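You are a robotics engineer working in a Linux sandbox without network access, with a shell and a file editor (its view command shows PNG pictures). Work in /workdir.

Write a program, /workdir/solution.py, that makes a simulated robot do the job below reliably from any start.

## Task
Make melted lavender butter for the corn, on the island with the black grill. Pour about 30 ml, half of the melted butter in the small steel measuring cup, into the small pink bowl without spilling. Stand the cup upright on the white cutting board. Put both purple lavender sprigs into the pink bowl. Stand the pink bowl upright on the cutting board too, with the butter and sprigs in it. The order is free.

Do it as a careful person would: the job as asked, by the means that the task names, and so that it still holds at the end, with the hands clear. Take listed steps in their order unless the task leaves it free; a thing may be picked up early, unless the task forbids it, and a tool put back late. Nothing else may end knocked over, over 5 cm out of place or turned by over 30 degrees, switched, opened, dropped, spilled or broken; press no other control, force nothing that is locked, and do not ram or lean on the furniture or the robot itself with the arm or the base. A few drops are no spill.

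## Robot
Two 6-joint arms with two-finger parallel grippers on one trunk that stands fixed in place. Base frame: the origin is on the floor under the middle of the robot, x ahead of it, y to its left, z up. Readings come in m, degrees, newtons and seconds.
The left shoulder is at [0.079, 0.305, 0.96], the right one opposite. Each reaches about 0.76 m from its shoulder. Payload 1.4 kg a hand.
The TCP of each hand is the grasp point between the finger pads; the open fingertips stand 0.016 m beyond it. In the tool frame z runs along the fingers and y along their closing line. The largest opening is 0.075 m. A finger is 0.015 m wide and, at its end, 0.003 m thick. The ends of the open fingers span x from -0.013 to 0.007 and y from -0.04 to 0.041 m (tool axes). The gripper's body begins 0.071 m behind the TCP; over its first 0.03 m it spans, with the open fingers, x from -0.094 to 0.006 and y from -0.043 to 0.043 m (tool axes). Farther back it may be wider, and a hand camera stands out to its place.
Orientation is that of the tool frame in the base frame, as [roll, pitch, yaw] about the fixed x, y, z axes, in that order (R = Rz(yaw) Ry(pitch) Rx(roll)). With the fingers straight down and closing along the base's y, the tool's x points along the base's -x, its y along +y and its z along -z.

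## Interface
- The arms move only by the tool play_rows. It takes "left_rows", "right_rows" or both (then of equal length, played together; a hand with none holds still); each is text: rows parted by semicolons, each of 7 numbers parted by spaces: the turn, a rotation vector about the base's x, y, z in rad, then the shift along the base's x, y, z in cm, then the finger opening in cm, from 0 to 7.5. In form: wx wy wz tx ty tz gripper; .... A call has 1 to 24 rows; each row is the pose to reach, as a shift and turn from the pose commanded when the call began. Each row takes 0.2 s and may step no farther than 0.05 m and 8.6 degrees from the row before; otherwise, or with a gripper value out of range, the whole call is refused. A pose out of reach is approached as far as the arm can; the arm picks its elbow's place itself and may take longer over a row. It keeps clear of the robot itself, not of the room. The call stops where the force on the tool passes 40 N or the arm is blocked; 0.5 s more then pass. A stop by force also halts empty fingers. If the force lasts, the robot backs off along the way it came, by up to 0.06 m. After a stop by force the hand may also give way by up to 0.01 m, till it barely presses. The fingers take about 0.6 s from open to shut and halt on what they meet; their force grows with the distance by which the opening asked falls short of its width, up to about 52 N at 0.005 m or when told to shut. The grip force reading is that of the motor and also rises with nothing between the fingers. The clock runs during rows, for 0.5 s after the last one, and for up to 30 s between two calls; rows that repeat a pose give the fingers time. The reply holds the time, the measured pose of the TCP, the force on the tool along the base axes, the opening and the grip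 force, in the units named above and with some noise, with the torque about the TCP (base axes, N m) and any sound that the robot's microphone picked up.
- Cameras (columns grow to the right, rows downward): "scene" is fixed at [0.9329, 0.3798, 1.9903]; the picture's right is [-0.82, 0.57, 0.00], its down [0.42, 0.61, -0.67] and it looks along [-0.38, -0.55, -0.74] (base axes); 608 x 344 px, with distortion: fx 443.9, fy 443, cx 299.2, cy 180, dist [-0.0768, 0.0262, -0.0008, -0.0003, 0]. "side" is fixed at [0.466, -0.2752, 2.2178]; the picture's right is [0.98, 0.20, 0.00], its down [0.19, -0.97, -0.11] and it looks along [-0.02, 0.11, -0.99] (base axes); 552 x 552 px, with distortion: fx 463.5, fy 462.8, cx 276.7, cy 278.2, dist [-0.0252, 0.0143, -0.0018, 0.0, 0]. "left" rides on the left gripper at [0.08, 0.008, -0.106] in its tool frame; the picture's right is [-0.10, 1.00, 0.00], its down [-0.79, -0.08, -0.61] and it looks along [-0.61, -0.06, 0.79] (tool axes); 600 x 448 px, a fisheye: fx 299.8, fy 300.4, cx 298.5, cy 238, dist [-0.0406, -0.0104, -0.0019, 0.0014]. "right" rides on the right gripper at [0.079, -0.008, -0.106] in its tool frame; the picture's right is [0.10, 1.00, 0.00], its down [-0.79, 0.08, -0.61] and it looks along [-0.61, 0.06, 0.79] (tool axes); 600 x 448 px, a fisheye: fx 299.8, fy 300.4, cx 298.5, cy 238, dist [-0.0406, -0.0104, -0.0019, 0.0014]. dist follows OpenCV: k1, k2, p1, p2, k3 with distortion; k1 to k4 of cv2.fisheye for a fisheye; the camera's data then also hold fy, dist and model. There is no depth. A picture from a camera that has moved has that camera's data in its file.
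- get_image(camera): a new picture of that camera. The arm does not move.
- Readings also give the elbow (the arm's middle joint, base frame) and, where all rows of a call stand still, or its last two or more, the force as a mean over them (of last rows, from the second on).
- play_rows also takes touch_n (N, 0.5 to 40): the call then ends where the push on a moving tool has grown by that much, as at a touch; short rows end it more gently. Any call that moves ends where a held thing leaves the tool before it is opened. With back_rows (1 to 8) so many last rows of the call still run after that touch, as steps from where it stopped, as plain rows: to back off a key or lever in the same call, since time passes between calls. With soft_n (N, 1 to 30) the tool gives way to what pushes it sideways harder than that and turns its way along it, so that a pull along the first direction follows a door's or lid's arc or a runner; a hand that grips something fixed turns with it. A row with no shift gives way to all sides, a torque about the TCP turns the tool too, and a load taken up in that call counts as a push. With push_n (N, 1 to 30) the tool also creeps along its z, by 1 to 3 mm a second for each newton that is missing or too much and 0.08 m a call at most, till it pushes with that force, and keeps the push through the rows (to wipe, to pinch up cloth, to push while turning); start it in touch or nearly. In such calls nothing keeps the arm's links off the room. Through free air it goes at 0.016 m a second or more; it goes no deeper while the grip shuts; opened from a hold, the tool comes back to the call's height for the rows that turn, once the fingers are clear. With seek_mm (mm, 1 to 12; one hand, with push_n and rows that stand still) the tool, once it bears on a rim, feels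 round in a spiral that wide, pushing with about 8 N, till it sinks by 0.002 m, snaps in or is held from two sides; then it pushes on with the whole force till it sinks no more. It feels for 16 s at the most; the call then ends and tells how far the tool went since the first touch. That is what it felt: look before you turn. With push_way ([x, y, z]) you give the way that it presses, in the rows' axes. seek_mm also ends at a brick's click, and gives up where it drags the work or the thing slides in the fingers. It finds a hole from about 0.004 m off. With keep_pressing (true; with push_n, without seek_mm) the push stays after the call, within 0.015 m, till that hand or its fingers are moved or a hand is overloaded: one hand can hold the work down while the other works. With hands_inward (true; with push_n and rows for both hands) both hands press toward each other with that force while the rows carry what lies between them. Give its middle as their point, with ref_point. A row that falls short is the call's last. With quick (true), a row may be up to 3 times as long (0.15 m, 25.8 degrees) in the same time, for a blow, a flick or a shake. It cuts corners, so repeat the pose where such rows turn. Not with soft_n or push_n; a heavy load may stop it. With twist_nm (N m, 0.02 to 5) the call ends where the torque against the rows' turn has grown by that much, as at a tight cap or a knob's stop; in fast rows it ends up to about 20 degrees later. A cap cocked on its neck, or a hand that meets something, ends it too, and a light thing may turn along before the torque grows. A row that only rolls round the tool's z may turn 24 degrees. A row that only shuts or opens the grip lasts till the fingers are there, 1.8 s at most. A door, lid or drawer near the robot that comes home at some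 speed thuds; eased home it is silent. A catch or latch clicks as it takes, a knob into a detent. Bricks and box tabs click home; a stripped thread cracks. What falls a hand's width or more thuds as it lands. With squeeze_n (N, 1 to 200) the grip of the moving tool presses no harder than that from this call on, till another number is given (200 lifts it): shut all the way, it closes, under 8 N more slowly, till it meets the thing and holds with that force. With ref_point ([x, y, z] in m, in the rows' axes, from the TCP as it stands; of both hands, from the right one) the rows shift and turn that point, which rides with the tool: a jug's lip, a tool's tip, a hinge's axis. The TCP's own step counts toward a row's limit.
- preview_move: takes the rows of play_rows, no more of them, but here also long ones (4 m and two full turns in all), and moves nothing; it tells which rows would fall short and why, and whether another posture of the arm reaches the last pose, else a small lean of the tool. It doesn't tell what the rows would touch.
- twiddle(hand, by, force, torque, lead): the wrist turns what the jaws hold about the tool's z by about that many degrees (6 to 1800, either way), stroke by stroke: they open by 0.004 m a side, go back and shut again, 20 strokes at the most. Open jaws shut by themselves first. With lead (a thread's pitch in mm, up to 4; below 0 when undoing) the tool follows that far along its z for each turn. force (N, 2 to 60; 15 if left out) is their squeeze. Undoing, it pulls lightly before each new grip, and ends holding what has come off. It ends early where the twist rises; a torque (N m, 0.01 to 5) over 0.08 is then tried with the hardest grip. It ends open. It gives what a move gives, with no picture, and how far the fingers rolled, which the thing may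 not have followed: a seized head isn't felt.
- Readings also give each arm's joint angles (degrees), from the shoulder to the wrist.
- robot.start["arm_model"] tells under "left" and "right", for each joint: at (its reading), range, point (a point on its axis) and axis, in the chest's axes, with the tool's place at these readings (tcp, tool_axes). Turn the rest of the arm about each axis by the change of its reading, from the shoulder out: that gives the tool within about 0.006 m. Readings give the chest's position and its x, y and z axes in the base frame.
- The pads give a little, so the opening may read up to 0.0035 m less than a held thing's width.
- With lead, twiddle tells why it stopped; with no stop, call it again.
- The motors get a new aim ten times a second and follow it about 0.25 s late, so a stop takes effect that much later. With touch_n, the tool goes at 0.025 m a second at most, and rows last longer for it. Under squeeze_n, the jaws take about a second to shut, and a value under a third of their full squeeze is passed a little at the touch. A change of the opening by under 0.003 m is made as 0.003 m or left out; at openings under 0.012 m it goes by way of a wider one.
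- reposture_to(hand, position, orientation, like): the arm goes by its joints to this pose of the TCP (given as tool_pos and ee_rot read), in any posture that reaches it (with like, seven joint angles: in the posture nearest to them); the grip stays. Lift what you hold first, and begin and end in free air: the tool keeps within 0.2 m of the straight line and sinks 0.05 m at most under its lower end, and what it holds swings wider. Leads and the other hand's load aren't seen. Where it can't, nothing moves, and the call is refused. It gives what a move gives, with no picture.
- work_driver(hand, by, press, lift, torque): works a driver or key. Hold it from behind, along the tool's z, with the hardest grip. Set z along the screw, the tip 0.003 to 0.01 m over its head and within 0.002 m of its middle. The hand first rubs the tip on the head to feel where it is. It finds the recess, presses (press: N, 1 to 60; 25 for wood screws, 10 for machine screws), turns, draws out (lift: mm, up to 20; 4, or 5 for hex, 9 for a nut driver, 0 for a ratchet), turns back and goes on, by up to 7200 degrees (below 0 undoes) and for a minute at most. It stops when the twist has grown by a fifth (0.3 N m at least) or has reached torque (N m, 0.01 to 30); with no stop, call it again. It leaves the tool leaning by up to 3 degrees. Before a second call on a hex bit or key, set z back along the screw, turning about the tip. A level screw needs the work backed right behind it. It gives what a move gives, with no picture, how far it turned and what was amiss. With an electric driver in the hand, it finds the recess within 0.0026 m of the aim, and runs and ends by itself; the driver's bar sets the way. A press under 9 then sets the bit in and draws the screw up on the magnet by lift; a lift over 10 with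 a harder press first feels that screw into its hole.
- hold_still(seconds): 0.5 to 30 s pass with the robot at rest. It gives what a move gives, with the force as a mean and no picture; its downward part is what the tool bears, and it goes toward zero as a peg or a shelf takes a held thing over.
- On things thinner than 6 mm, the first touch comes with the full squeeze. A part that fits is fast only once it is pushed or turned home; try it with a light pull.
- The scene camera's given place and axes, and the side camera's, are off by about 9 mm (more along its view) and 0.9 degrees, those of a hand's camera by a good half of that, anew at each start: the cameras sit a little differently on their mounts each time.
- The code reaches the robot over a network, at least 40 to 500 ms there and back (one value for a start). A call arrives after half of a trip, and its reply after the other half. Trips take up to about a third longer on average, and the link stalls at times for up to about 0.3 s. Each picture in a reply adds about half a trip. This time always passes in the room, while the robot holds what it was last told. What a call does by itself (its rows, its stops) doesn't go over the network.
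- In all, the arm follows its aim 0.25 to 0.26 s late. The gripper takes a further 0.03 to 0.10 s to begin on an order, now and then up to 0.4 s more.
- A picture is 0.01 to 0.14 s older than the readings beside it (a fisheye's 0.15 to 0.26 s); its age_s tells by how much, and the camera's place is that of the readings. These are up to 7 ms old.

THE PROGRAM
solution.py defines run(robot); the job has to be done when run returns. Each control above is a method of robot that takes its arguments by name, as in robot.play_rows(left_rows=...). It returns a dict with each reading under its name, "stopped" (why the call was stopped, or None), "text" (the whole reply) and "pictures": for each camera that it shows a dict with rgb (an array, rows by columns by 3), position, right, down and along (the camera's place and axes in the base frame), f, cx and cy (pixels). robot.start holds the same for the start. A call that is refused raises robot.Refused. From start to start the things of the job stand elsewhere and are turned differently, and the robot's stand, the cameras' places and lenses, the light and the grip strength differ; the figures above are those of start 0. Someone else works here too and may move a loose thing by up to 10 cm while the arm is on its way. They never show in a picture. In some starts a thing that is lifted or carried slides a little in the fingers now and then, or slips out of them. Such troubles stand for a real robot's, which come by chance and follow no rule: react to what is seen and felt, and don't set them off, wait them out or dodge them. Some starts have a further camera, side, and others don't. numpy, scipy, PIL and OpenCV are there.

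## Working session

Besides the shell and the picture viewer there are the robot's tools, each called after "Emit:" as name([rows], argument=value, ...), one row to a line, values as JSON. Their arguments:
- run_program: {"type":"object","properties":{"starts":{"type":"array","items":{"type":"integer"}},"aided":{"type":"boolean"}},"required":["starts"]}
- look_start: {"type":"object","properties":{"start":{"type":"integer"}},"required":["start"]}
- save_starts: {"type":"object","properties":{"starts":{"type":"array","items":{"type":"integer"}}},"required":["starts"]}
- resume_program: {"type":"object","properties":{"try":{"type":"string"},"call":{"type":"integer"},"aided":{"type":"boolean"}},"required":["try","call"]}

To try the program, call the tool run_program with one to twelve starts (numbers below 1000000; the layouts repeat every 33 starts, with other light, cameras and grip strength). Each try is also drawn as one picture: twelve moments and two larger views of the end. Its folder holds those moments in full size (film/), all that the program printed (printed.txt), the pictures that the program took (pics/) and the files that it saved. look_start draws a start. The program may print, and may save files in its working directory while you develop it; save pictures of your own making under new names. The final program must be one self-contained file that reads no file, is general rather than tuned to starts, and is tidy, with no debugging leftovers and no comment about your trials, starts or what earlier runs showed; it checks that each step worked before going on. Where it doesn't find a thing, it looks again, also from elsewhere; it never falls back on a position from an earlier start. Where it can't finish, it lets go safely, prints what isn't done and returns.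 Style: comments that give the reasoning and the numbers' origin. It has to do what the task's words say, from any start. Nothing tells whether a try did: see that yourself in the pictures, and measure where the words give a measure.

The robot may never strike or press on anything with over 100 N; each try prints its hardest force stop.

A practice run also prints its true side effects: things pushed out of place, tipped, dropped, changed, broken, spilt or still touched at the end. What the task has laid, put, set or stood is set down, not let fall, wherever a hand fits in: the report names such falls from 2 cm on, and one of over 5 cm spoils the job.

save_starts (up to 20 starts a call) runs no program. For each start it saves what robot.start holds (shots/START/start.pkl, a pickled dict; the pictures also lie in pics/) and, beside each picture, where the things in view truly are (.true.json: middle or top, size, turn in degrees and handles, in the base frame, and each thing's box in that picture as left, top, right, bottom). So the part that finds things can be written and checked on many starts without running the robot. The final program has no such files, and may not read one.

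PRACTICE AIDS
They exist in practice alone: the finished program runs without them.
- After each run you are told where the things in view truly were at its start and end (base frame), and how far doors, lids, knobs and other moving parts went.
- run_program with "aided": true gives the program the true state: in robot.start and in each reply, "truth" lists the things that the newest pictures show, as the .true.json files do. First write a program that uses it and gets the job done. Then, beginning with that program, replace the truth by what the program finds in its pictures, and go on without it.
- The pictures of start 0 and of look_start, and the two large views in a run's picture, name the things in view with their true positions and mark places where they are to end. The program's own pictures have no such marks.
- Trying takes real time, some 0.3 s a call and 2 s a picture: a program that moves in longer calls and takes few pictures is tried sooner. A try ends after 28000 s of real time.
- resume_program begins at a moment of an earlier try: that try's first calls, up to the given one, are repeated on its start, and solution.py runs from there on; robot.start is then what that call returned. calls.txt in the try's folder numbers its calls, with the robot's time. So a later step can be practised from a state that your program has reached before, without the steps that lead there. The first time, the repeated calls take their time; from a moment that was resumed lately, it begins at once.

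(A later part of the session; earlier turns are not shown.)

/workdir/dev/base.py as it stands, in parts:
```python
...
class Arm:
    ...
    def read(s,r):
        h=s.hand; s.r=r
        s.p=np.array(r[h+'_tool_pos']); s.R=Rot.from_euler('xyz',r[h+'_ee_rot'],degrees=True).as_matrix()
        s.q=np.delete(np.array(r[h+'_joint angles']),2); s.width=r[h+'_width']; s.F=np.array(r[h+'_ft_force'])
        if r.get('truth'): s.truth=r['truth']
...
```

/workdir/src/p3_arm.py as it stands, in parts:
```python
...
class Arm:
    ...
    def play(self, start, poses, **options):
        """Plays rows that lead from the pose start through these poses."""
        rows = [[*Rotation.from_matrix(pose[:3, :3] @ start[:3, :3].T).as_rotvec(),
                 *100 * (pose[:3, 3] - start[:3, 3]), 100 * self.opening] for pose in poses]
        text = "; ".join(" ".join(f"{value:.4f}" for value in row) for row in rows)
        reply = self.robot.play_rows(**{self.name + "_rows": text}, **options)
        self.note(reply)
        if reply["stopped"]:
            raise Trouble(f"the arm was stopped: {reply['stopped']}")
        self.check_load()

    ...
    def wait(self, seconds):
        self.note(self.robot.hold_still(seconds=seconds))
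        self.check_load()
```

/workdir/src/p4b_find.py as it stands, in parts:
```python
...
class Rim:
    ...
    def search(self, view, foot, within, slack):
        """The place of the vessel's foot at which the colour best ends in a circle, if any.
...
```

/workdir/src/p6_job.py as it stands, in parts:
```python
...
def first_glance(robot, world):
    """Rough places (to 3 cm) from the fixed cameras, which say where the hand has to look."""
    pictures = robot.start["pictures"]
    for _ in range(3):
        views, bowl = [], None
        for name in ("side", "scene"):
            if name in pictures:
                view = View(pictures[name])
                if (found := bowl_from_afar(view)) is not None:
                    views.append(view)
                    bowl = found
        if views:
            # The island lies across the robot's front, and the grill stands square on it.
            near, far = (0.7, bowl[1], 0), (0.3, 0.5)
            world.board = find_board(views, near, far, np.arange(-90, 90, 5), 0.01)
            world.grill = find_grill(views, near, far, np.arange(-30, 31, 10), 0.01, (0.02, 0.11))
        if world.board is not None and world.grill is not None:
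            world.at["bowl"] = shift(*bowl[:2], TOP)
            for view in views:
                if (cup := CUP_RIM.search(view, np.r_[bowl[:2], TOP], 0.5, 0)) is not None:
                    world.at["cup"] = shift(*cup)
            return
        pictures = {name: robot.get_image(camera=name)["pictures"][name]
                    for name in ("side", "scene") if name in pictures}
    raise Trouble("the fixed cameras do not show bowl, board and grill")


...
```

Emit:
run_program(starts=[464,465,466,467,468,469,470,471,472,473,474,475])

```text
start 464: the program ran to its end; ended at 454 s after 224 calls; force stops 0; side effects: none; picture: runs/082_start464/film.png
truly, at the start (base frame, m): measuring cup middle [0.452, 0.531, 0.946], turned -3.0 degrees; small bowl middle [0.484, 0.708, 0.957], turned 90.0 degrees; cutting board top [0.716, 0.498, 0.924], turned 90.0 degrees; lavender sprig middle [0.328, 0.811, 0.924], turned -7.0 degrees; pink bowl top [0.484, 0.708, 0.927], turned 90.0 degrees; lavender sprig middle [0.347, 0.72, 0.924], turned 54.0 degrees; teaspoon middle [0.325, 0.567, 0.928], turned -83.0 degrees; jar cap middle [0.525, 0.291, 1.032], turned 117.0 degrees; lavender jar middle [0.525, 0.291, 0.976], turned 117.0 degrees; dish towel middle [0.449, 0.196, 0.938], its own corners [[0.524, 0.233, 0.934], [0.523, 0.162, 0.927], [0.542, 0.163, 0.939], [0.554, 0.21, 0.926]], 20% lying open
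truly, at the end (base frame, m): measuring cup middle [0.69, 0.302, 0.95], turned -90.0 degrees; small bowl middle [0.654, 0.468, 0.961], turned 56.0 degrees; cutting board top [0.716, 0.498, 0.924], turned 90.0 degrees; lavender sprig middle [0.381, 0.838, 0.924], turned 1.0 degrees; pink bowl top [0.654, 0.468, 0.931], turned 56.0 degrees; lavender sprig middle [0.671, 0.468, 0.965], turned 8.0 degrees; jar cap middle [0.525, 0.291, 1.032], turned 117.0 degrees; cutting board middle [0.716, 0.498, 0.922], turned 89.0 degrees; lavender jar middle [0.525, 0.291, 0.976], turned 117.0 degrees; large mug middle [0.626, 0.14, 0.982], turned -54.0 degrees; dish towel middle [0.449, 0.196, 0.938], its own corners [[0.524, 0.233, 0.934], [0.523, 0.162, 0.927], [0.542, 0.163, 0.939], [0.554, 0.21, 0.926]], 20% lying open; teaspoon middle [0.325, 0.567, 0.928], turned -83.0 degrees
truly, parts that move: left island drawer slides from 0 (shut) to 370 (open) mm: 0 at the start, 0 to 0 on the way, 0 at the end
Could not put the sprigs into the bowl yet: the hand does not get at the sprig.
Could not put the sprigs into the bowl yet: the hand does not get at the sprig.
Could not put the sprigs into the bowl yet: the hand does not get at the sprig.
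Could not put the sprigs into the bowl yet: the hand does not get at the sprig.
Could not put the sprigs into the bowl yet: the hand does not get at the sprig.
Not done: put the sprigs into the bowl.

start 465: the program ran to its end; ended at 385 s after 215 calls; force stops 0; side effects: none; picture: runs/082_start465/film.png
truly, at the start (base frame, m): measuring cup middle [0.465, -0.468, 0.946], turned -10.0 degrees; small bowl middle [0.484, -0.242, 0.957], turned 90.0 degrees; cutting board top [0.716, -0.452, 0.924], turned 90.0 degrees; lavender sprig middle [0.328, -0.172, 0.924], turned 12.0 degrees; pink bowl top [0.484, -0.242, 0.927], turned 90.0 degrees; lavender sprig middle [0.38, -0.265, 0.924], turned 81.0 degrees; teaspoon middle [0.325, -0.383, 0.928], turned -83.0 degrees; electric grill cord middle [0.449, 0.484, 0.93]; corn cob middle [0.428, 0.048, 1.077], turned -90.0 degrees; corn cob middle [0.504, 0.076, 1.076], turned 90.0 degrees; grill plate middle [0.542, 0.078, 1.048], turned 90.0 degrees; chicken thigh middle [0.603, 0.168, 1.066]; electric grill middle [0.542, 0.078, 0.98], turned 90.0 degrees; jar cap middle [0.525, -0.659, 1.032], turned 117.0 degrees; lavender jar middle [0.525, -0.659, 0.976], turned 117.0 degrees; dish towel middle [0.449, -0.754, 0.938], its own corners [[0.524, -0.717, 0.934], [0.523, -0.788, 0.927], [0.542, -0.787, 0.939], [0.554, -0.74, 0.926]], 20% lying open
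truly, at the end (base frame, m): measuring cup middle [0.674, -0.485, 0.95], turned -3.0 degrees; small bowl middle [0.653, -0.27, 0.961], turned 75.0 degrees; cutting board top [0.716, -0.452, 0.924], turned 90.0 degrees; lavender sprig middle [0.653, -0.261, 0.965], turned -33.0 degrees; pink bowl top [0.653, -0.27, 0.931], turned 75.0 degrees; lavender sprig middle [0.65, -0.286, 0.965], turned 74.0 degrees; cutting board middle [0.716, -0.452, 0.922], turned 89.0 degrees; chicken drumstick middle [0.579, -0.004, 1.066]; chicken thigh middle [0.652, -0.009, 1.065]; teaspoon middle [0.325, -0.383, 0.928], turned -83.0 degrees; jar cap middle [0.525, -0.659, 1.032], turned 117.0 degrees; electric grill plug middle [0.4, 0.683, 1.015], turned 0.0 degrees; lavender jar middle [0.525, -0.659, 0.976], turned 117.0 degrees; corn cob middle [0.504, 0.076, 1.076], turned 90.0 degrees; electric grill cord middle [0.449, 0.484, 0.93]; grill plate middle [0.542, 0.078, 1.048], turned 90.0 degrees

start 466: the program ran to its end; ended at 466 s after 227 calls; force stops 0; side effects: none; picture: runs/082_start466/film.png
truly, at the start (base frame, m): measuring cup middle [0.446, -0.481, 0.946], turned 92.0 degrees; small bowl middle [0.484, -0.292, 0.957], turned 90.0 degrees; cutting board top [0.716, -0.502, 0.924], turned 90.0 degrees; lavender sprig middle [0.326, -0.181, 0.924], turned -7.0 degrees; pink bowl top [0.484, -0.292, 0.927], turned 90.0 degrees; lavender sprig middle [0.34, -0.231, 0.924], turned -2.0 degrees; teaspoon middle [0.325, -0.433, 0.928], turned -83.0 degrees; electric grill cord middle [0.449, 0.434, 0.93]; corn cob middle [0.428, -0.002, 1.077], turned -90.0 degrees; electric grill plug middle [0.4, 0.633, 1.015], turned 0.0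 degrees; corn cob middle [0.504, 0.026, 1.076], turned 90.0 degrees; chicken thigh middle [0.603, 0.118, 1.066]; grill plate middle [0.542, 0.028, 1.048], turned 90.0 degrees; tongs middle [0.647, 0.335, 0.935], turned -170.0 degrees; electric grill middle [0.542, 0.028, 0.98], turned 90.0 degrees; jar cap middle [0.525, -0.709, 1.032], turned 117.0 degrees
truly, at the end (base frame, m): measuring cup middle [0.676, -0.532, 0.95], turned 41.0 degrees; small bowl middle [0.651, -0.322, 0.961], turned 97.0 degrees; cutting board top [0.716, -0.502, 0.924], turned 90.0 degrees; lavender sprig middle [0.653, -0.329, 0.97], turned 62.0 degrees; pink bowl top [0.651, -0.322, 0.931], turned 97.0 degrees; lavender sprig middle [0.65, -0.323, 0.963], turned -7.0 degrees; electric grill cord middle [0.449, 0.434, 0.93]; chicken drumstick middle [0.579, -0.054, 1.066]; chicken thigh middle [0.652, -0.059, 1.065]; cutting board middle [0.716, -0.502, 0.922], turned 89.0 degrees; corn cob middle [0.428, -0.002, 1.077], turned -90.0 degrees; electric grill plug middle [0.4, 0.633, 1.015], turned 0.0 degrees; teaspoon middle [0.325, -0.433, 0.928], turned -83.0 degrees; corn cob middle [0.504, 0.026, 1.076], turned 90.0 degrees; chicken thigh middle [0.603, 0.118, 1.066]; grill plate middle [0.542, 0.028, 1.048], turned 90.0 degrees

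start 467: the program ran to its end; ended at 416 s after 221 calls; force stops 0; side effects: none; picture: runs/082_start467/film.png
truly, at the start (base frame, m): measuring cup middle [0.505, -0.408, 0.946], turned -83.0 degrees; small bowl middle [0.483, -0.231, 0.957], turned -94.0 degrees; cutting board top [0.716, -0.402, 0.924], turned 90.0 degrees; lavender sprig middle [0.334, -0.077, 0.924], turned 2.0 degrees; pink bowl top [0.483, -0.231, 0.927], turned -94.0 degrees; lavender sprig middle [0.373, -0.19, 0.924], turned 97.0 degrees; teaspoon middle [0.325, -0.333, 0.928], turned -83.0 degrees; electric grill cord middle [0.449, 0.534, 0.93]; corn cob middle [0.428, 0.098, 1.077], turned -90.0 degrees; jar cap middle [0.525, -0.609, 1.032], turned 117.0 degrees; lavender jar middle [0.525, -0.609, 0.976], turned 117.0 degrees; dish towel middle [0.449, -0.704, 0.938], its own corners [[0.524, -0.667, 0.934], [0.523, -0.738, 0.927], [0.542, -0.737, 0.939], [0.554, -0.69, 0.926]], 20% lying open; corn cob middle [0.504, 0.126, 1.076], turned 90.0 degrees; chicken thigh middle [0.603, 0.218, 1.066]; grill plate middle [0.542, 0.128, 1.048], turned 90.0 degrees; electric grill plug middle [0.4, 0.733, 1.015], turned 0.0 degrees
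truly, at the end (base frame, m): measuring cup middle [0.707, -0.207, 0.95], turned 13.0 degrees; small bowl middle [0.653, -0.374, 0.961], turned -115.0 degrees; cutting board top [0.716, -0.402, 0.924], turned 90.0 degrees; lavender sprig middle [0.65, -0.392, 0.964], turned 57.0 degrees; pink bowl top [0.653, -0.374, 0.931], turned -115.0 degrees; lavender sprig middle [0.659, -0.365, 0.963], turned -139.0 degrees; cutting board middle [0.716, -0.402, 0.922], turned 89.0 degrees; electric grill cord middle [0.449, 0.534, 0.93]; corn cob middle [0.428, 0.098, 1.077], turned -90.0 degrees; teaspoon middle [0.325, -0.333, 0.928], turned -83.0 degrees; jar cap middle [0.525, -0.609, 1.032], turned 117.0 degrees; chicken drumstick middle [0.579, 0.046, 1.066]; chicken thigh middle [0.652, 0.041, 1.065]; corn cob middle [0.504, 0.126, 1.076], turned 90.0 degrees; lavender jar middle [0.525, -0.609, 0.976], turned 117.0 degrees; chicken thigh middle [0.603, 0.218, 1.066]

start 468: the program ran to its end; ended at 510 s after 283 calls; force stops 0; side effects: none; picture: runs/082_start468/film.png
truly, at the start (base frame, m): measuring cup middle [0.418, 0.516, 0.946], turned 77.0 degrees; small bowl middle [0.484, 0.708, 0.957], turned 90.0 degrees; cutting board top [0.716, 0.498, 0.924], turned 90.0 degrees; lavender sprig middle [0.345, 0.81, 0.924], turned 176.0 degrees; pink bowl top [0.484, 0.708, 0.927], turned 90.0 degrees; lavender sprig middle [0.338, 0.735, 0.924], turned -40.0 degrees; teaspoon middle [0.325, 0.567, 0.928], turned -83.0 degrees; jar cap middle [0.525, 0.291, 1.032], turned 117.0 degrees; lavender jar middle [0.525, 0.291, 0.976], turned 117.0 degrees; dish towel middle [0.449, 0.196, 0.938], its own corners [[0.524, 0.233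, 0.934], [0.523, 0.162, 0.927], [0.542, 0.163, 0.939], [0.554, 0.21, 0.926]], 20% lying open
truly, at the end (base frame, m): measuring cup middle [0.654, 0.603, 0.95], turned 79.0 degrees; small bowl middle [0.646, 0.406, 0.961], turned 46.0 degrees; cutting board top [0.716, 0.498, 0.924], turned 90.0 degrees; lavender sprig middle [0.652, 0.417, 0.968], turned -176.0 degrees; pink bowl top [0.646, 0.406, 0.931], turned 46.0 degrees; lavender sprig middle [0.655, 0.404, 0.964], turned 176.0 degrees; jar cap middle [0.525, 0.291, 1.032], turned 117.0 degrees; cutting board middle [0.716, 0.498, 0.922], turned 89.0 degrees; lavender jar middle [0.525, 0.291, 0.976], turned 117.0 degrees; large mug middle [0.626, 0.14, 0.982], turned -54.0 degrees; teaspoon middle [0.325, 0.567, 0.928], turned -83.0 degrees; dish towel middle [0.449, 0.196, 0.938], its own corners [[0.524, 0.233, 0.934], [0.523, 0.162, 0.927], [0.542, 0.163, 0.939], [0.554, 0.21, 0.926]], 20% lying open; rubber spatula middle [1.021, 0.45, 0.924], turned -180.0 degrees
truly, parts that move: left island drawer slides from 0 (shut) to 370 (open) mm: 0 at the start, 0 to 0 on the way, 0 at the end
Could not put the sprigs into the bowl yet: the fingers hold nothing.
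Could not put the sprigs into the bowl yet: the fingers hold nothing.

start 469: the program ran to its end; ended at 418 s after 233 calls; force stops 0; side effects: none; picture: runs/082_start469/film.png
truly, at the start (base frame, m): measuring cup middle [0.468, 0.447, 0.946], turned 163.0 degrees; small bowl middle [0.472, 0.735, 0.957], turned -87.0 degrees; cutting board top [0.716, 0.498, 0.924], turned 90.0 degrees; lavender sprig middle [0.327, 0.795, 0.924], turned -180.0 degrees; pink bowl top [0.472, 0.735, 0.927], turned -87.0 degrees; lavender sprig middle [0.316, 0.715, 0.924], turned 84.0 degrees; teaspoon middle [0.325, 0.567, 0.928], turned -83.0 degrees; jar cap middle [0.525, 0.291, 1.032], turned 117.0 degrees; lavender jar middle [0.525, 0.291, 0.976], turned 117.0 degrees; dish towel middle [0.449, 0.196, 0.938], its own corners [[0.524, 0.233, 0.934], [0.523, 0.162, 0.927], [0.542, 0.163, 0.939], [0.554, 0.21, 0.926]], 20% lying open
truly, at the end (base frame, m): measuring cup middle [0.634, 0.384, 0.95], turned 128.0 degrees; small bowl middle [0.667, 0.5, 0.961], turned -84.0 degrees; cutting board top [0.716, 0.498, 0.924], turned 90.0 degrees; lavender sprig middle [0.675, 0.502, 0.964], turned -161.0 degrees; pink bowl top [0.667, 0.5, 0.931], turned -84.0 degrees; lavender sprig middle [0.653, 0.506, 0.965], turned 27.0 degrees; cutting board middle [0.716, 0.498, 0.922], turned 89.0 degrees; jar cap middle [0.525, 0.291, 1.032], turned 117.0 degrees; lavender jar middle [0.525, 0.291, 0.976], turned 117.0 degrees; teaspoon middle [0.325, 0.567, 0.928], turned -83.0 degrees; large mug middle [0.626, 0.14, 0.982], turned -54.0 degrees; dish towel middle [0.449, 0.196, 0.938], its own corners [[0.524, 0.233, 0.934], [0.523, 0.162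, 0.927], [0.542, 0.163, 0.939], [0.554, 0.21, 0.926]], 20% lying open; chicken drumstick middle [0.579, 0.946, 1.066]; chicken thigh middle [0.652, 0.941, 1.065]; rubber spatula middle [1.021, 0.45, 0.924], turned -180.0 degrees
truly, parts that move: left island drawer slides from 0 (shut) to 370 (open) mm: 0 at the start, 0 to 0 on the way, 0 at the end

start 470: the program ran to its end; ended at 344 s after 193 calls; force stops 0; side effects: none; picture: runs/082_start470/film.png
truly, at the start (base frame, m): measuring cup middle [0.449, -0.372, 0.946], turned -51.0 degrees; small bowl middle [0.484, -0.192, 0.957], turned 90.0 degrees; cutting board top [0.716, -0.402, 0.924], turned 90.0 degrees; lavender sprig middle [0.346, -0.094, 0.924], turned -1.0 degrees; pink bowl top [0.484, -0.192, 0.927], turned 90.0 degrees; lavender sprig middle [0.347, -0.164, 0.924], turned -135.0 degrees; teaspoon middle [0.325, -0.333, 0.928], turned -83.0 degrees; electric grill cord middle [0.449, 0.534, 0.93]; corn cob middle [0.428, 0.098, 1.077], turned -90.0 degrees; jar cap middle [0.525, -0.609, 1.032], turned 117.0 degrees; lavender jar middle [0.525, -0.609, 0.976], turned 117.0 degrees; dish towel middle [0.449, -0.704, 0.938], its own corners [[0.524, -0.667, 0.934], [0.523, -0.738, 0.927], [0.542, -0.737, 0.939], [0.554, -0.69, 0.926]], 20% lying open; corn cob middle [0.504, 0.126, 1.076], turned 90.0 degrees; chicken thigh middle [0.603, 0.218, 1.066]; grill plate middle [0.542, 0.128, 1.048], turned 90.0 degrees; electric grill middle [0.542, 0.128, 0.98], turned 90.0 degrees
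truly, at the end (base frame, m): measuring cup middle [0.628, -0.504, 0.95], turned -95.0 degrees; small bowl middle [0.654, -0.28, 0.961], turned 110.0 degrees; cutting board top [0.716, -0.402, 0.924], turned 90.0 degrees; lavender sprig middle [0.653, -0.279, 0.964], turned 24.0 degrees; pink bowl top [0.654, -0.28, 0.931], turned 110.0 degrees; lavender sprig middle [0.651, -0.27, 0.963], turned -157.0 degrees; cutting board middle [0.716, -0.402, 0.922], turned 89.0 degrees; electric grill cord middle [0.449, 0.534, 0.93]; chicken drumstick middle [0.579, 0.046, 1.066]; chicken thigh middle [0.652, 0.041, 1.065]; teaspoon middle [0.325, -0.333, 0.928], turned -83.0 degrees; corn cob middle [0.428, 0.098, 1.077], turned -90.0 degrees; corn cob middle [0.504, 0.126, 1.076], turned 90.0 degrees; chicken thigh middle [0.603, 0.218, 1.066]; grill plate middle [0.542, 0.128, 1.048], turned 90.0 degrees; electric grill middle [0.542, 0.128, 0.98], turned 90.0 degrees

start 471: the program ran to its end; ended at 443 s after 258 calls; force stops 0; side effects: spilled 20 ml or g; something was spilt; picture: runs/082_start471/film.png
truly, at the start (base frame, m): measuring cup middle [0.516, -0.175, 0.946], turned -164.0 degrees; small bowl middle [0.534, 0.034, 0.957], turned -96.0 degrees; cutting board top [0.766, -0.152, 0.924], turned 90.0 degrees; lavender sprig middle [0.377, 0.145, 0.924], turned -180.0 degrees; pink bowl top [0.534, 0.034, 0.927], turned -96.0 degrees; lavender sprig middle [0.37, 0.066, 0.924], turned 73.0 degrees; corn cob middle [0.478, 0.348, 1.077], turned -90.0 degrees; corn cob middle [0.554, 0.376, 1.076], turned 90.0 degrees; dish towel middle [0.499, -0.454, 0.938], its own corners [[0.574, -0.417, 0.934], [0.573, -0.488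, 0.927], [0.592, -0.487, 0.939], [0.604, -0.44, 0.926]], 20% lying open; grill plate middle [0.592, 0.378, 1.048], turned 90.0 degrees; electric grill middle [0.592, 0.378, 0.98], turned 90.0 degrees; chicken drumstick middle [0.629, 0.296, 1.066]; jar cap middle [0.575, -0.359, 1.032], turned 117.0 degrees; lavender jar middle [0.575, -0.359, 0.976], turned 117.0 degrees; teaspoon middle [0.375, -0.083, 0.928], turned -83.0 degrees; chicken thigh middle [0.653, 0.468, 1.066]
truly, at the end (base frame, m): measuring cup middle [0.657, -0.302, 0.95], turned 151.0 degrees; small bowl middle [0.714, -0.151, 0.961], turned -156.0 degrees; cutting board top [0.766, -0.152, 0.924], turned 90.0 degrees; lavender sprig middle [0.714, -0.152, 0.963], turned 173.0 degrees; pink bowl top [0.714, -0.151, 0.931], turned -156.0 degrees; lavender sprig middle [0.729, -0.151, 0.964], turned -1.0 degrees; jar cap middle [0.575, -0.359, 1.032], turned 117.0 degrees; cutting board middle [0.766, -0.152, 0.922], turned 89.0 degrees; lavender jar middle [0.575, -0.359, 0.976], turned 117.0 degrees; large mug middle [0.676, -0.51, 0.982], turned -54.0 degrees; teaspoon middle [0.375, -0.083, 0.928], turned -83.0 degrees; dish towel middle [0.499, -0.454, 0.938], its own corners [[0.574, -0.417, 0.934], [0.573, -0.488, 0.927], [0.592, -0.487, 0.939], [0.604, -0.44, 0.926]], 20% lying open; corn cob middle [0.478, 0.348, 1.077], turned -90.0 degrees; rubber spatula middle [1.071, -0.2, 0.924], turned -180.0 degrees
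Could not pour the butter yet: the arm was stopped: stopped in row 15 (right hand): the held thing left the tool; the commanded pose is now the measured one.

start 472: the program ran to its end; ended at 446 s after 253 calls; force stops 0; side effects: none; picture: runs/082_start472/film.png
truly, at the start (base frame, m): measuring cup middle [0.482, 0.529, 0.946], turned 66.0 degrees; small bowl middle [0.484, 0.708, 0.957], turned 90.0 degrees; cutting board top [0.716, 0.498, 0.924], turned 90.0 degrees; lavender sprig middle [0.327, 0.795, 0.924], turned -180.0 degrees; pink bowl top [0.484, 0.708, 0.927], turned 90.0 degrees; lavender sprig middle [0.341, 0.714, 0.924], turned 115.0 degrees; teaspoon middle [0.325, 0.567, 0.928], turned -83.0 degrees; jar cap middle [0.525, 0.291, 1.032], turned 117.0 degrees; lavender jar middle [0.525, 0.291, 0.976], turned 117.0 degrees; dish towel middle [0.449, 0.196, 0.938], its own corners [[0.524, 0.233, 0.934], [0.523, 0.162, 0.927], [0.542, 0.163, 0.939], [0.554, 0.21, 0.926]], 20% lying open
truly, at the end (base frame, m): measuring cup middle [0.636, 0.596, 0.95], turned 100.0 degrees; small bowl middle [0.655, 0.371, 0.961], turned 2.0 degrees; cutting board top [0.716, 0.498, 0.924], turned 90.0 degrees; lavender sprig middle [0.669, 0.375, 0.965], turned 155.0 degrees; pink bowl top [0.655, 0.371, 0.931], turned 2.0 degrees; lavender sprig middle [0.661, 0.367, 0.964], turned -25.0 degrees; jar cap middle [0.525, 0.291, 1.032], turned 117.0 degrees; lavender jar middle [0.525, 0.291, 0.976], turned 117.0 degrees; large mug middle [0.626, 0.14, 0.982], turned -54.0 degrees; dish towel middle [0.449, 0.196, 0.938], its own corners [[0.524, 0.233, 0.934], [0.523, 0.162, 0.927], [0.542, 0.163, 0.939], [0.554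, 0.21, 0.926]], 20% lying open; cutting board middle [0.716, 0.498, 0.922], turned 89.0 degrees; teaspoon middle [0.325, 0.567, 0.928], turned -83.0 degrees
truly, parts that move: left island drawer slides from 0 (shut) to 370 (open) mm: 0 at the start, 0 to 0 on the way, 0 at the end
Could not put the sprigs into the bowl yet: the fingers hold nothing.

start 473: the program ran to its end; ended at 374 s after 206 calls; force stops 0; side effects: none; picture: runs/082_start473/film.png
truly, at the start (base frame, m): measuring cup middle [0.474, -0.272, 0.946], turned -104.0 degrees; small bowl middle [0.482, -0.064, 0.957], turned -90.0 degrees; cutting board top [0.716, -0.302, 0.924], turned 90.0 degrees; lavender sprig middle [0.328, -0.052, 0.924], turned 55.0 degrees; pink bowl top [0.482, -0.064, 0.927], turned -90.0 degrees; lavender sprig middle [0.393, -0.162, 0.924], turned -91.0 degrees; dish towel middle [0.449, -0.604, 0.938], its own corners [[0.524, -0.567, 0.934], [0.523, -0.638, 0.927], [0.542, -0.637, 0.939], [0.554, -0.59, 0.926]], 20% lying open; teaspoon middle [0.325, -0.233, 0.928], turned -83.0 degrees; jar cap middle [0.525, -0.509, 1.032], turned 117.0 degrees; electric grill cord middle [0.449, 0.634, 0.93]; lavender jar middle [0.525, -0.509, 0.976], turned 117.0 degrees; corn cob middle [0.428, 0.198, 1.077], turned -90.0 degrees; corn cob middle [0.504, 0.226, 1.076], turned 90.0 degrees; grill plate middle [0.542, 0.228, 1.048], turned 90.0 degrees; chicken thigh middle [0.603, 0.318, 1.066]; electric grill plug middle [0.4, 0.833, 1.015], turned 0.0 degrees
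truly, at the end (base frame, m): measuring cup middle [0.662, -0.428, 0.95], turned -65.0 degrees; small bowl middle [0.65, -0.236, 0.961], turned -92.0 degrees; cutting board top [0.716, -0.302, 0.924], turned 90.0 degrees; lavender sprig middle [0.656, -0.242, 0.964], turned 53.0 degrees; pink bowl top [0.65, -0.236, 0.931], turned -92.0 degrees; lavender sprig middle [0.659, -0.23, 0.974], turned -81.0 degrees; cutting board middle [0.716, -0.302, 0.922], turned 89.0 degrees; teaspoon middle [0.325, -0.233, 0.928], turned -83.0 degrees; electric grill cord middle [0.449, 0.634, 0.93]; corn cob middle [0.428, 0.198, 1.077], turned -90.0 degrees; jar cap middle [0.525, -0.509, 1.032], turned 117.0 degrees; chicken drumstick middle [0.579, 0.146, 1.066]; lavender jar middle [0.525, -0.509, 0.976], turned 117.0 degrees; chicken thigh middle [0.652, 0.141, 1.065]; corn cob middle [0.504, 0.226, 1.076], turned 90.0 degrees; grill plate middle [0.542, 0.228, 1.048], turned 90.0 degrees

start 474: the program ran to its end; ended at 380 s after 213 calls; force stops 0; side effects: none; picture: runs/082_start474/film.png
truly, at the start (base frame, m): measuring cup middle [0.461, -0.462, 0.946], turned 33.0 degrees; small bowl middle [0.484, -0.292, 0.957], turned 90.0 degrees; cutting board top [0.716, -0.502, 0.924], turned 90.0 degrees; lavender sprig middle [0.326, -0.223, 0.924], turned 158.0 degrees; pink bowl top [0.484, -0.292, 0.927], turned 90.0 degrees; lavender sprig middle [0.344, -0.28, 0.924], turned -21.0 degrees; teaspoon middle [0.325, -0.433, 0.928], turned -83.0 degrees; electric grill cord middle [0.449, 0.434, 0.93]; corn cob middle [0.428, -0.002, 1.077], turned -90.0 degrees; electric grill plug middle [0.4, 0.633, 1.015], turned 0.0 degrees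; corn cob middle [0.504, 0.026, 1.076], turned 90.0 degrees; chicken thigh middle [0.603, 0.118, 1.066]; grill plate middle [0.542, 0.028, 1.048], turned 90.0 degrees; tongs middle [0.647, 0.335, 0.935], turned -170.0 degrees; electric grill middle [0.542, 0.028, 0.98], turned 90.0 degrees; jar cap middle [0.525, -0.709, 1.032], turned 117.0 degrees
truly, at the end (base frame, m): measuring cup middle [0.689, -0.557, 0.95], turned -30.0 degrees; small bowl middle [0.657, -0.317, 0.961], turned 42.0 degrees; cutting board top [0.716, -0.502, 0.924], turned 90.0 degrees; lavender sprig middle [0.658, -0.317, 0.963], turned 92.0 degrees; pink bowl top [0.657, -0.317, 0.931], turned 42.0 degrees; lavender sprig middle [0.651, -0.321, 0.966], turned -68.0 degrees; electric grill cord middle [0.449, 0.434, 0.93]; chicken thigh middle [0.652, -0.059, 1.065]; chicken drumstick middle [0.579, -0.054, 1.066]; cutting board middle [0.716, -0.502, 0.922], turned 89.0 degrees; corn cob middle [0.428, -0.002, 1.077], turned -90.0 degrees; electric grill plug middle [0.4, 0.633, 1.015], turned 0.0 degrees; corn cob middle [0.504, 0.026, 1.076], turned 90.0 degrees; chicken drumstick middle [0.659, 0.052, 1.066]; chicken thigh middle [0.603, 0.118, 1.066]; grill plate middle [0.542, 0.028, 1.048], turned 90.0 degrees

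start 475: the program ran to its end; ended at 386 s after 208 calls; force stops 0; side effects: none; picture: runs/082_start475/film.png
truly, at the start (base frame, m): measuring cup middle [0.423, -0.491, 0.946], turned -85.0 degrees; small bowl middle [0.483, -0.215, 0.957], turned 87.0 degrees; cutting board top [0.716, -0.402, 0.924], turned 90.0 degrees; lavender sprig middle [0.361, -0.088, 0.924], turned 171.0 degrees; pink bowl top [0.483, -0.215, 0.927], turned 87.0 degrees; lavender sprig middle [0.382, -0.203, 0.924], turned 84.0 degrees; teaspoon middle [0.325, -0.333, 0.928], turned -83.0 degrees; electric grill cord middle [0.449, 0.534, 0.93]; corn cob middle [0.428, 0.098, 1.077], turned -90.0 degrees; jar cap middle [0.525, -0.609, 1.032], turned 117.0 degrees; lavender jar middle [0.525, -0.609, 0.976], turned 117.0 degrees; dish towel middle [0.449, -0.704, 0.938], its own corners [[0.524, -0.667, 0.934], [0.523, -0.738, 0.927], [0.542, -0.737, 0.939], [0.554, -0.69, 0.926]], 20% lying open; corn cob middle [0.504, 0.126, 1.076], turned 90.0 degrees; chicken thigh middle [0.603, 0.218, 1.066]; grill plate middle [0.542, 0.128, 1.048], turned 90.0 degrees; electric grill plug middle [0.4, 0.733, 1.015], turned 0.0 degrees
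truly, at the end (base frame, m): measuring cup middle [0.683, -0.239, 0.95], turned -30.0 degrees; small bowl middle [0.656, -0.369, 0.961], turned 108.0 degrees; cutting board top [0.716, -0.402, 0.924], turned 90.0 degrees; lavender sprig middle [0.661, -0.367, 0.965], turned 113.0 degrees; pink bowl top [0.656, -0.369, 0.931], turned 108.0 degrees; lavender sprig middle [0.648, -0.362, 0.963], turned -64.0 degrees; cutting board middle [0.716, -0.402, 0.922], turned 89.0 degrees; electric grill cord middle [0.449, 0.534, 0.93]; jar cap middle [0.525, -0.609, 1.032], turned 117.0 degrees; lavender jar middle [0.525, -0.609, 0.976], turned 117.0 degrees; corn cob middle [0.428, 0.098, 1.077], turned -90.0 degrees; corn cob middle [0.504, 0.126, 1.076], turned 90.0 degrees; teaspoon middle [0.325, -0.333, 0.928], turned -83.0 degrees; chicken thigh middle [0.603, 0.218, 1.066]; grill plate middle [0.542, 0.128, 1.048], turned 90.0 degrees; electric grill plug middle [0.4, 0.733, 1.015], turned 0.0 degrees
```

View /workdir/runs/082_start471/film.png

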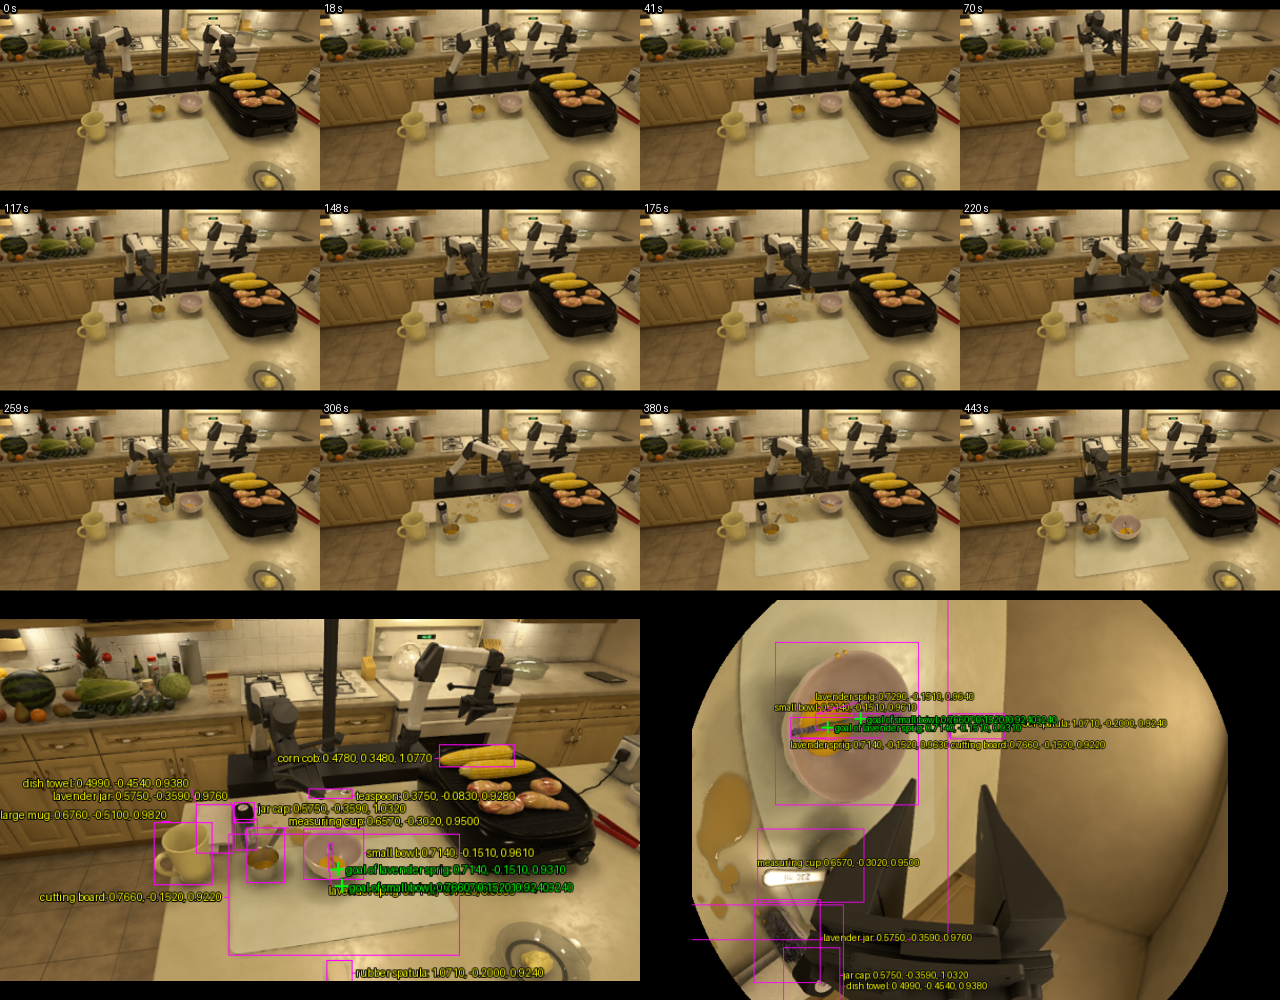

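```bash
cd /workdir; sed -n 45,100p runs/082_start471/calls.txt | tr '\n' ';' | sed 's/play_rows/p/g; s/hold_still/h/g; s/get_image/IMG/g'; ls runs/082_start471/pics | grep png | tr '\n' ' '; sed -n 393,533p src/p6_job.py
```

```text
45 116.8 s p;46 117.8 s h;47 117.9 s IMG;48 119.7 s p;49 120.5 s p;50 121.5 s h;51 121.6 s IMG;52 122.8 s p;53 123.8 s p;54 124.8 s p;55 125.8 s p;56 128.3 s p;57 129.3 s p;58 130.7 s p;59 133.6 s p;60 135.8 s p;61 139.2 s p;62 140.6 s p;63 141.5 s p;64 143.2 s p;65 144.2 s h;66 144.3 s IMG;67 146.5 s p;68 147.5 s h;69 147.6 s IMG;70 149.9 s p;71 151.0 s h;72 151.0 s IMG;73 155.3 s p;74 156.4 s h;75 156.4 s IMG;76 158.1 s p;77 158.9 s p;78 159.9 s h;79 160.0 s IMG;80 161.3 s p;81 162.2 s p;82 164.8 s p;83 165.7 s p;84 167.0 s p;85 169.8 s p;86 171.4 s p;87 175.1 s p;88 180.8 s p;89 181.8 s h;90 181.9 s IMG;91 186.6 s p;92 189.1 s h;93 190.2 s h;94 190.3 s IMG;95 191.7 s p;96 194.3 s h;97 195.3 s h;98 195.4 s IMG;99 196.8 s p;100 199.3 s h;000_left.png 000_right.png 000_scene.png 000_side.png 006_right.png 010_right.png 013_right.png 017_right.png 023_right.png 026_right.png 030_right.png 034_right.png 039_right.png 043_right.png 048_right.png 052_right.png 055_right.png 060_right.png 064_right.png 082_right.png 086_right.png 089_right.png 093_right.png 097_right.png 110_right.png 115_right.png 119_right.png 124_right.png 128_right.png 133_right.png 137_right.png 142_right.png 146_right.png 150_right.png 155_right.png 159_right.png 164_right.png 180_right.png 183_right.png 186_right.png 190_right.png 193_right.png 207_right.png 217_right.png 220_right.png 223_right.png 241_right.png 250_right.png 254_right.png 258_right.png 277_right.png 280_right.png 285_right.png 288_right.png 291_right.png 294_right.png     def approach(self, vessel, grasp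, trust):
        """Brings the tool to a high and then a low pose over a grasp, and looks at each.

        Tells whether the vessel stayed in its place. With trust, the low look need not show it:
        the other vessel may hide it.
        """
        arm, world, scout = self.arm, self.world, self.scout
        # The fingertips are just over the rim at 35 mm above the grasp.
        high, low = vessel.above(grasp, vessel.hover), vessel.above(grasp, 0.035)
        planned = world.at[vessel.name]
        arm.go(arm.solve(planned @ high))
        view = self.eye.look()
        scout.spot(BOWL if vessel is CUP else CUP, view, passing=True)
        if scout.spot(vessel, view) is None:
            debug('not seen from hover')
            scout.locate(vessel)
            arm.go(arm.solve(planned @ high))
        debug('hover', vessel.name, (world.at[vessel.name] - planned)[:3, 3], angle_between(world.at[vessel.name], planned))
        if not self.stays(vessel, planned):
            return False
        planned = world.at[vessel.name]
        arm.slide(planned @ low, 0.003, 3, STEADY)
        view = self.eye.look()
        seen = (scout.spot(vessel, view, passing=True) is not None
                or vessel.rim.is_at(view, planned[:3, 3]))
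        debug('low look', vessel.name, seen, (world.at[vessel.name] - planned)[:3, 3], angle_between(world.at[vessel.name], planned))
        if (seen or trust) and self.stays(vessel, planned):
            return True
        arm.rise(0.03)
        return False

    def come_over(self, vessel, choose):
        """Brings the open fingers over a vessel as it stands now; gives the chosen grasp."""
        for count in range(TRIES):
            if vessel is CUP and not self.scout.handle_known:
                self.scout.locate(CUP)
            grasp = choose()
            self.arm.opening = STRADDLE
            if self.approach(vessel, grasp, count > 1) and grasp_room(self.arm, vessel, grasp) > 0:
                debug('grasp', heading(grasp[:2, 3]), grasp_room(self.arm, vessel, grasp))
                return grasp
        raise Trouble(f"the {vessel.name} does not stay in its place")

    def take(self, vessel, choose):
        arm, world = self.arm, self.world
        grasp = self.come_over(vessel, choose)
        pose = world.at[vessel.name]
        arm.slide(pose @ vessel.above(grasp, 0.03))
        arm.slide(pose @ grasp, tries=2)
        debug('at grasp', (inverse(pose @ grasp) @ arm.pose)[:3, 3])
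        if length((arm.pose - pose @ grasp)[:3, 3]) > 0.008:
            raise Trouble(f"the fingers do not get down on the {vessel.name}'s wall")
        arm.grip(0)
        debug('force', arm.reply[arm.name + "_gripper_force"], 'width', arm.width)
        if not EMPTY < arm.width < 0.011:
            raise Trouble(f"the fingers did not close on the {vessel.name}'s wall")
        self.held, arm.load = (vessel, world.at.pop(vessel.name)), vessel.load(grasp)
        arm.slide(shift(z=CARRY) @ pose @ inverse(arm.load.pose), 0.004, 5)
        debug('lifted', (inverse(pose) @ arm.pose @ arm.load.pose)[:3, 2:].T.ravel(), arm.width)
        # A good hold reads 4.5 mm or more; the fingers' very ends give way, and then read less.
        if arm.width < 0.0036:
            raise Trouble(f"the {vessel.name} has slid in the fingers")

    def carry(self, goal):
        arm = self.arm
        arm.follow(arm.way_with_load(goal), STEADY)
        arm.slide(goal @ inverse(arm.load.pose), 0.004)

    def stand(self, place):
        """Stands the held vessel at a place, lets go of it and takes the hand away."""
        arm, vessel = self.arm, self.held[0]
        tool = place @ inverse(arm.load.pose)
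        if arm.room(arm.solve(tool), load=arm.load, load_touches=("top",)) < -0.004:
            raise Trouble(f"there is no room to stand the {vessel.name}")
        self.carry(shift(z=CARRY) @ place)
        arm.slide(shift(z=0.012) @ tool, 0.003, 2)
        if not arm.press(tool[2, 3] - 0.025):
            raise Trouble(f"nothing bears the {vessel.name}")
        debug('stood', (inverse(place) @ arm.pose @ arm.load.pose)[:3, 2:].T.ravel(), arm.width)
        self.release()
        arm.rise(vessel.hover)

    def release(self):
        """Opens the fingers, and notes that a vessel that was in them is now under them."""
        arm = self.arm
        if self.held is not None:
            pose = arm.pose @ arm.load.pose
            self.world.at[self.held[0].name] = (shift(*pose[:2, 3], self.world.footing(pose[:3, 3]))
                                                @ turn("z", heading(pose[:2, 0])))
            if self.held[0] is CUP:
                self.scout.cup_sightings = []
        opening = 0.016 if self.held is None else STRADDLE
        self.held = arm.load = None
        arm.grip(max(opening, arm.opening))

    def place_worth(self, vessel, load, keep_free=None):
        return board_places(self.arm, vessel, load, keep_free)[0].max(initial=-1)

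    def stand_on_board(self, keep_free=None):
        arm, vessel = self.arm, self.held[0]
        worth, places = board_places(arm, vessel, arm.load, keep_free)
        if worth.max(initial=-1) < -0.02:
            raise Trouble(f"there is no place on the board for the {vessel.name}")
        # Of the good places, take one that needs little carrying and turning.
        now = arm.pose @ arm.load.pose
        way = length((places - now)[:, :2, 3]) + 0.002 * angle_between(places, now)
        best = np.argmax(worth - 0.004 * way)
        debug('place', vessel.name, worth[best], places[best][:2, 3], inside_board(places[best][:3, 3], self.world.board))
        self.stand(places[best])
        self.scout.locate(vessel)

    def bowl_grasp(self):
        def dislike(around):
            # A sprig that lies against the wall would come between it and the inner finger.
            return sum(0.006 * (np.abs(wrap(2 * (around - yaw))) < 50) for yaw in self.world.laid)

        return best_grasp(self.arm, BOWL, lambda load, _: self.place_worth(BOWL, load), dislike)

    def bowl_spots(self):
        """Where on the board the bowl will be best stood, so that the cup can leave it room."""
        if self.on_board(BOWL):
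            return None
        cup = self.world.at.pop("cup")
        try:
            worth, places = board_places(self.arm, BOWL, BOWL.load(self.bowl_grasp()))
            return np.unique(places[worth > worth.max(initial=-1) - 0.004, :2, 3].round(3), axis=0)
        except Trouble:
            return None
        finally:
            self.world.at["cup"] = cup

    def move_bowl(self):
        self.take(BOWL, self.bowl_grasp)
        self.stand_on_board()

    def move_cup(self):
        spots = self.bowl_spots()
        self.take(CUP, lambda: best_grasp(self.arm, CUP,
                                          lambda load, _: self.place_worth(CUP, load, spots),
                                          np.zeros_like))
        self.stand_on_board(spots)
```

```bash
cd /workdir; python3 - <<'EOF'
import glob,re,os
n=0
for f in sorted(glob.glob('runs/*/log.txt')):
    L=open(f).read().splitlines()
    if not any('] world' in l for l in L): continue
    n+=1
    step=None; t0=None
    for i,l in enumerate(L):
        if 'STEP' in l: step=l.split()[-1]
        if '] force' in l: t0=int(l[1:].split('s')[0]); w0=l.split()[-1]
        if 'TROUBLE' in l and step in('pour','move_bowl','move_cup') and re.search('left the tool|slid|hold nothing',l):
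            t=int(l[1:].split('s')[0])
            prev=[p for p in L[:i] if 'miss' not in p][-1].split('] ',1)[1][:70]
            print(f.split('/')[1],step,t-t0,'s w0',w0,'|',prev,'|',re.sub('the arm was stopped: |; the comm.*','',l.split('TROUBLE')[1])[:70])
print(n)
EOF
```

```text
Traceback (most recent call last):
  File "<stdin>", line 14, in <module>
TypeError: unsupported operand type(s) for -: 'int' and 'NoneType'
```

```bash
cd /workdir; cat > dev/slip_stats.py <<'EOF'
import glob,re,os
n=0; starts=set()
for f in sorted(glob.glob('/workdir/runs/*/log.txt')):
    L=open(f).read().splitlines()
    if not any('] world' in l for l in L): continue
    n+=1
    step=None; t0=0; w0=None
    for i,l in enumerate(L):
        if 'STEP' in l: step=l.split()[-1]
        if '] force' in l or '] at grasp' in l: t0=int(l[1:].split('s')[0]); w0=l.split()[-1]
        if 'TROUBLE' in l and step in('pour','move_bowl','move_cup') and re.search('left the tool|slid|hold nothing',l):
            t=int(l[1:].split('s')[0])
            prev=[p for p in L[:i] if 'miss' not in p][-1].split('] ',1)[1][:60]
            print(f.split('/')[3],step,t-t0,'s w0',w0,'|',prev,'|',re.sub('the arm was stopped: |; the comm.*|stopped in |: the held thing','',l.split('TROUBLE')[1])[:50])
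print(n)
EOF
python3 dev/slip_stats.py
```

```text
017_start105 pour 6 s w0 -0.0027] | width 0.0059 |  row 7 (left hand) left the tool
032_start245 pour 8 s w0 -0.0007] | lifted [-0.0041  0.0077  1.     -0.     -0.0009  0.0292] 0.0 |  row 5 (right hand) left the tool
037_start318 move_bowl 6 s w0 0.0001] | lifted [ 0.0005 -0.0017  1.      0.0002  0.0003  0.0314] 0.0 |  the bowl has slid in the fingers
040_start406 pour 6 s w0 -0.0001] | lifted [ 0.0131 -0.0089  0.9999 -0.0017  0.0001  0.0267] 0.0 |  the cup has slid in the fingers
063_start436 pour 12 s w0 0.0071 | pour 0.0061 105 -60 |  row 10 (left hand) left the tool
063_start447 pour 5 s w0 0.008 | lifted [ 0.0061  0.002   1.     -0.0002 -0.0012  0.0309] 0.0 |  the cup has slid in the fingers
063_start448 pour 4 s w0 0.0063 | lifted [-0.0066 -0.0062  1.      0.0012 -0.0001  0.0287] 0.0 |  the cup has slid in the fingers
063_start451 pour 8 s w0 0.007 | lifted [-0.0082  0.0054  1.     -0.0006 -0.0002  0.029 ] 0.0 |  row 14 (right hand) left the tool
080_start452 pour 7 s w0 0.0062 | lifted [ 0.0052  0.0056  1.      0.0006 -0.0019  0.0293] 0.0 |  row 10 (right hand) left the tool
144
```

```bash
cd /workdir; cat > solution.py <<'EOF'
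import numpy as np
def run(robot):
    r=robot.start
    def rep(r):
        im=robot.get_image(camera='scene')
        c=[t for t in im.get('truth',[]) if t['name']=='measuring cup']
        print(round(r['t'],1), np.round(r['right_tool_pos'],4), r['right_width'], r['right_gripper_force'], r['stopped'], [(t.get('centre'),t.get('foot_top_z')) for t in c][:1])
    rep(r)
    for k in range(8):
        r=robot.hold_still(seconds=0.5); rep(r)
EOF
echo ok
```

```text
ok
```

Emit:
resume_program(try="082_start471", call=60, aided=true)

```text
start 471: the program ran to its end; ended at 145 s after 17 calls; force stops 0; side effects: measuring cup is still touched; picture: runs/083_start471/film.png
truly, at the start (base frame, m): measuring cup middle [0.516, -0.175, 0.946], turned -164.0 degrees; small bowl middle [0.534, 0.034, 0.957], turned -96.0 degrees; cutting board top [0.766, -0.152, 0.924], turned 90.0 degrees; lavender sprig middle [0.377, 0.145, 0.924], turned -180.0 degrees; pink bowl top [0.534, 0.034, 0.927], turned -96.0 degrees; lavender sprig middle [0.37, 0.066, 0.924], turned 73.0 degrees; corn cob middle [0.478, 0.348, 1.077], turned -90.0 degrees; corn cob middle [0.554, 0.376, 1.076], turned 90.0 degrees; dish towel middle [0.499, -0.454, 0.938], its own corners [[0.574, -0.417, 0.934], [0.573, -0.488, 0.927], [0.592, -0.487, 0.939], [0.604, -0.44, 0.926]], 20% lying open; grill plate middle [0.592, 0.378, 1.048], turned 90.0 degrees; electric grill middle [0.592, 0.378, 0.98], turned 90.0 degrees; chicken drumstick middle [0.629, 0.296, 1.066]; jar cap middle [0.575, -0.359, 1.032], turned 117.0 degrees; lavender jar middle [0.575, -0.359, 0.976], turned 117.0 degrees; teaspoon middle [0.375, -0.083, 0.928], turned -83.0 degrees; chicken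 thigh middle [0.653, 0.468, 1.066]
truly, at the end (base frame, m): measuring cup middle [0.514, -0.171, 0.975], turned -165.0 degrees; small bowl middle [0.534, 0.034, 0.957], turned -96.0 degrees; cutting board top [0.766, -0.152, 0.924], turned 90.0 degrees; lavender sprig middle [0.377, 0.145, 0.924], turned -180.0 degrees; pink bowl top [0.534, 0.034, 0.927], turned -96.0 degrees; lavender sprig middle [0.37, 0.066, 0.924], turned 73.0 degrees; teaspoon middle [0.375, -0.083, 0.928], turned -83.0 degrees; lavender jar middle [0.575, -0.359, 0.976], turned 117.0 degrees; jar cap middle [0.575, -0.359, 1.032], turned 117.0 degrees; cutting board middle [0.766, -0.152, 0.922], turned 89.0 degrees; dish towel middle [0.499, -0.454, 0.938], its own corners [[0.574, -0.417, 0.934], [0.573, -0.488, 0.927], [0.592, -0.487, 0.939], [0.604, -0.44, 0.926]], 20% lying open; large mug middle [0.676, -0.51, 0.982], turned -54.0 degrees; corn cob middle [0.478, 0.348, 1.077], turned -90.0 degrees; chicken drumstick middle [0.629, 0.296, 1.066]
135.8 [ 0.5315 -0.1341  0.9906] 0.0067 50.0 None [([0.514, -0.171, 0.974], [0.946, 1.003])]
136.9 [ 0.5316 -0.1341  0.9908] 0.0067 50.5 None [([0.514, -0.171, 0.975], [0.946, 1.004])]
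138.1 [ 0.5316 -0.1341  0.9909] 0.0067 49.8 None [([0.514, -0.171, 0.975], [0.946, 1.004])]
139.2 [ 0.5317 -0.1341  0.991 ] 0.0067 49.4 None [([0.514, -0.171, 0.975], [0.946, 1.004])]
140.4 [ 0.5318 -0.1344  0.9913] 0.0067 49.9 None [([0.514, -0.171, 0.975], [0.946, 1.004])]
141.6 [ 0.5318 -0.1343  0.9914] 0.0067 49.9 None [([0.514, -0.171, 0.975], [0.946, 1.004])]
142.7 [ 0.5319 -0.1343  0.9915] 0.0067 50.0 None [([0.514, -0.171, 0.975], [0.946, 1.004])]
143.9 [ 0.5319 -0.1343  0.9916] 0.0067 50.3 None [([0.514, -0.171, 0.975], [0.946, 1.005])]
145.0 [ 0.5319 -0.1343  0.9918] 0.0067 50.1 None [([0.514, -0.171, 0.975], [0.946, 1.005])]
```

```bash
cd /workdir; cat > solution.py <<'EOF'
import numpy as np
def run(robot):
    r=robot.start
    def rep(r):
        im=robot.get_image(camera='scene')
        c=[t for t in im.get('truth',[]) if t['name']=='measuring cup']
        print(round(r['t'],1), np.round(r['right_tool_pos'],4), r['right_width'], r['right_gripper_force'], r['right_ft_force'], r['stopped'], [(t.get('centre'),t.get('foot_top_z'),t.get('yaw')) for t in c][:1])
    for k in range(16):
        r=robot.play_rows(right_rows='0 0 0 0 0 0.5 0'); rep(r)
        if r['right_width']<0.002 or r['stopped']: break
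    r=robot.hold_still(seconds=0.5); rep(r)
EOF
echo ok
```

```text
ok
```

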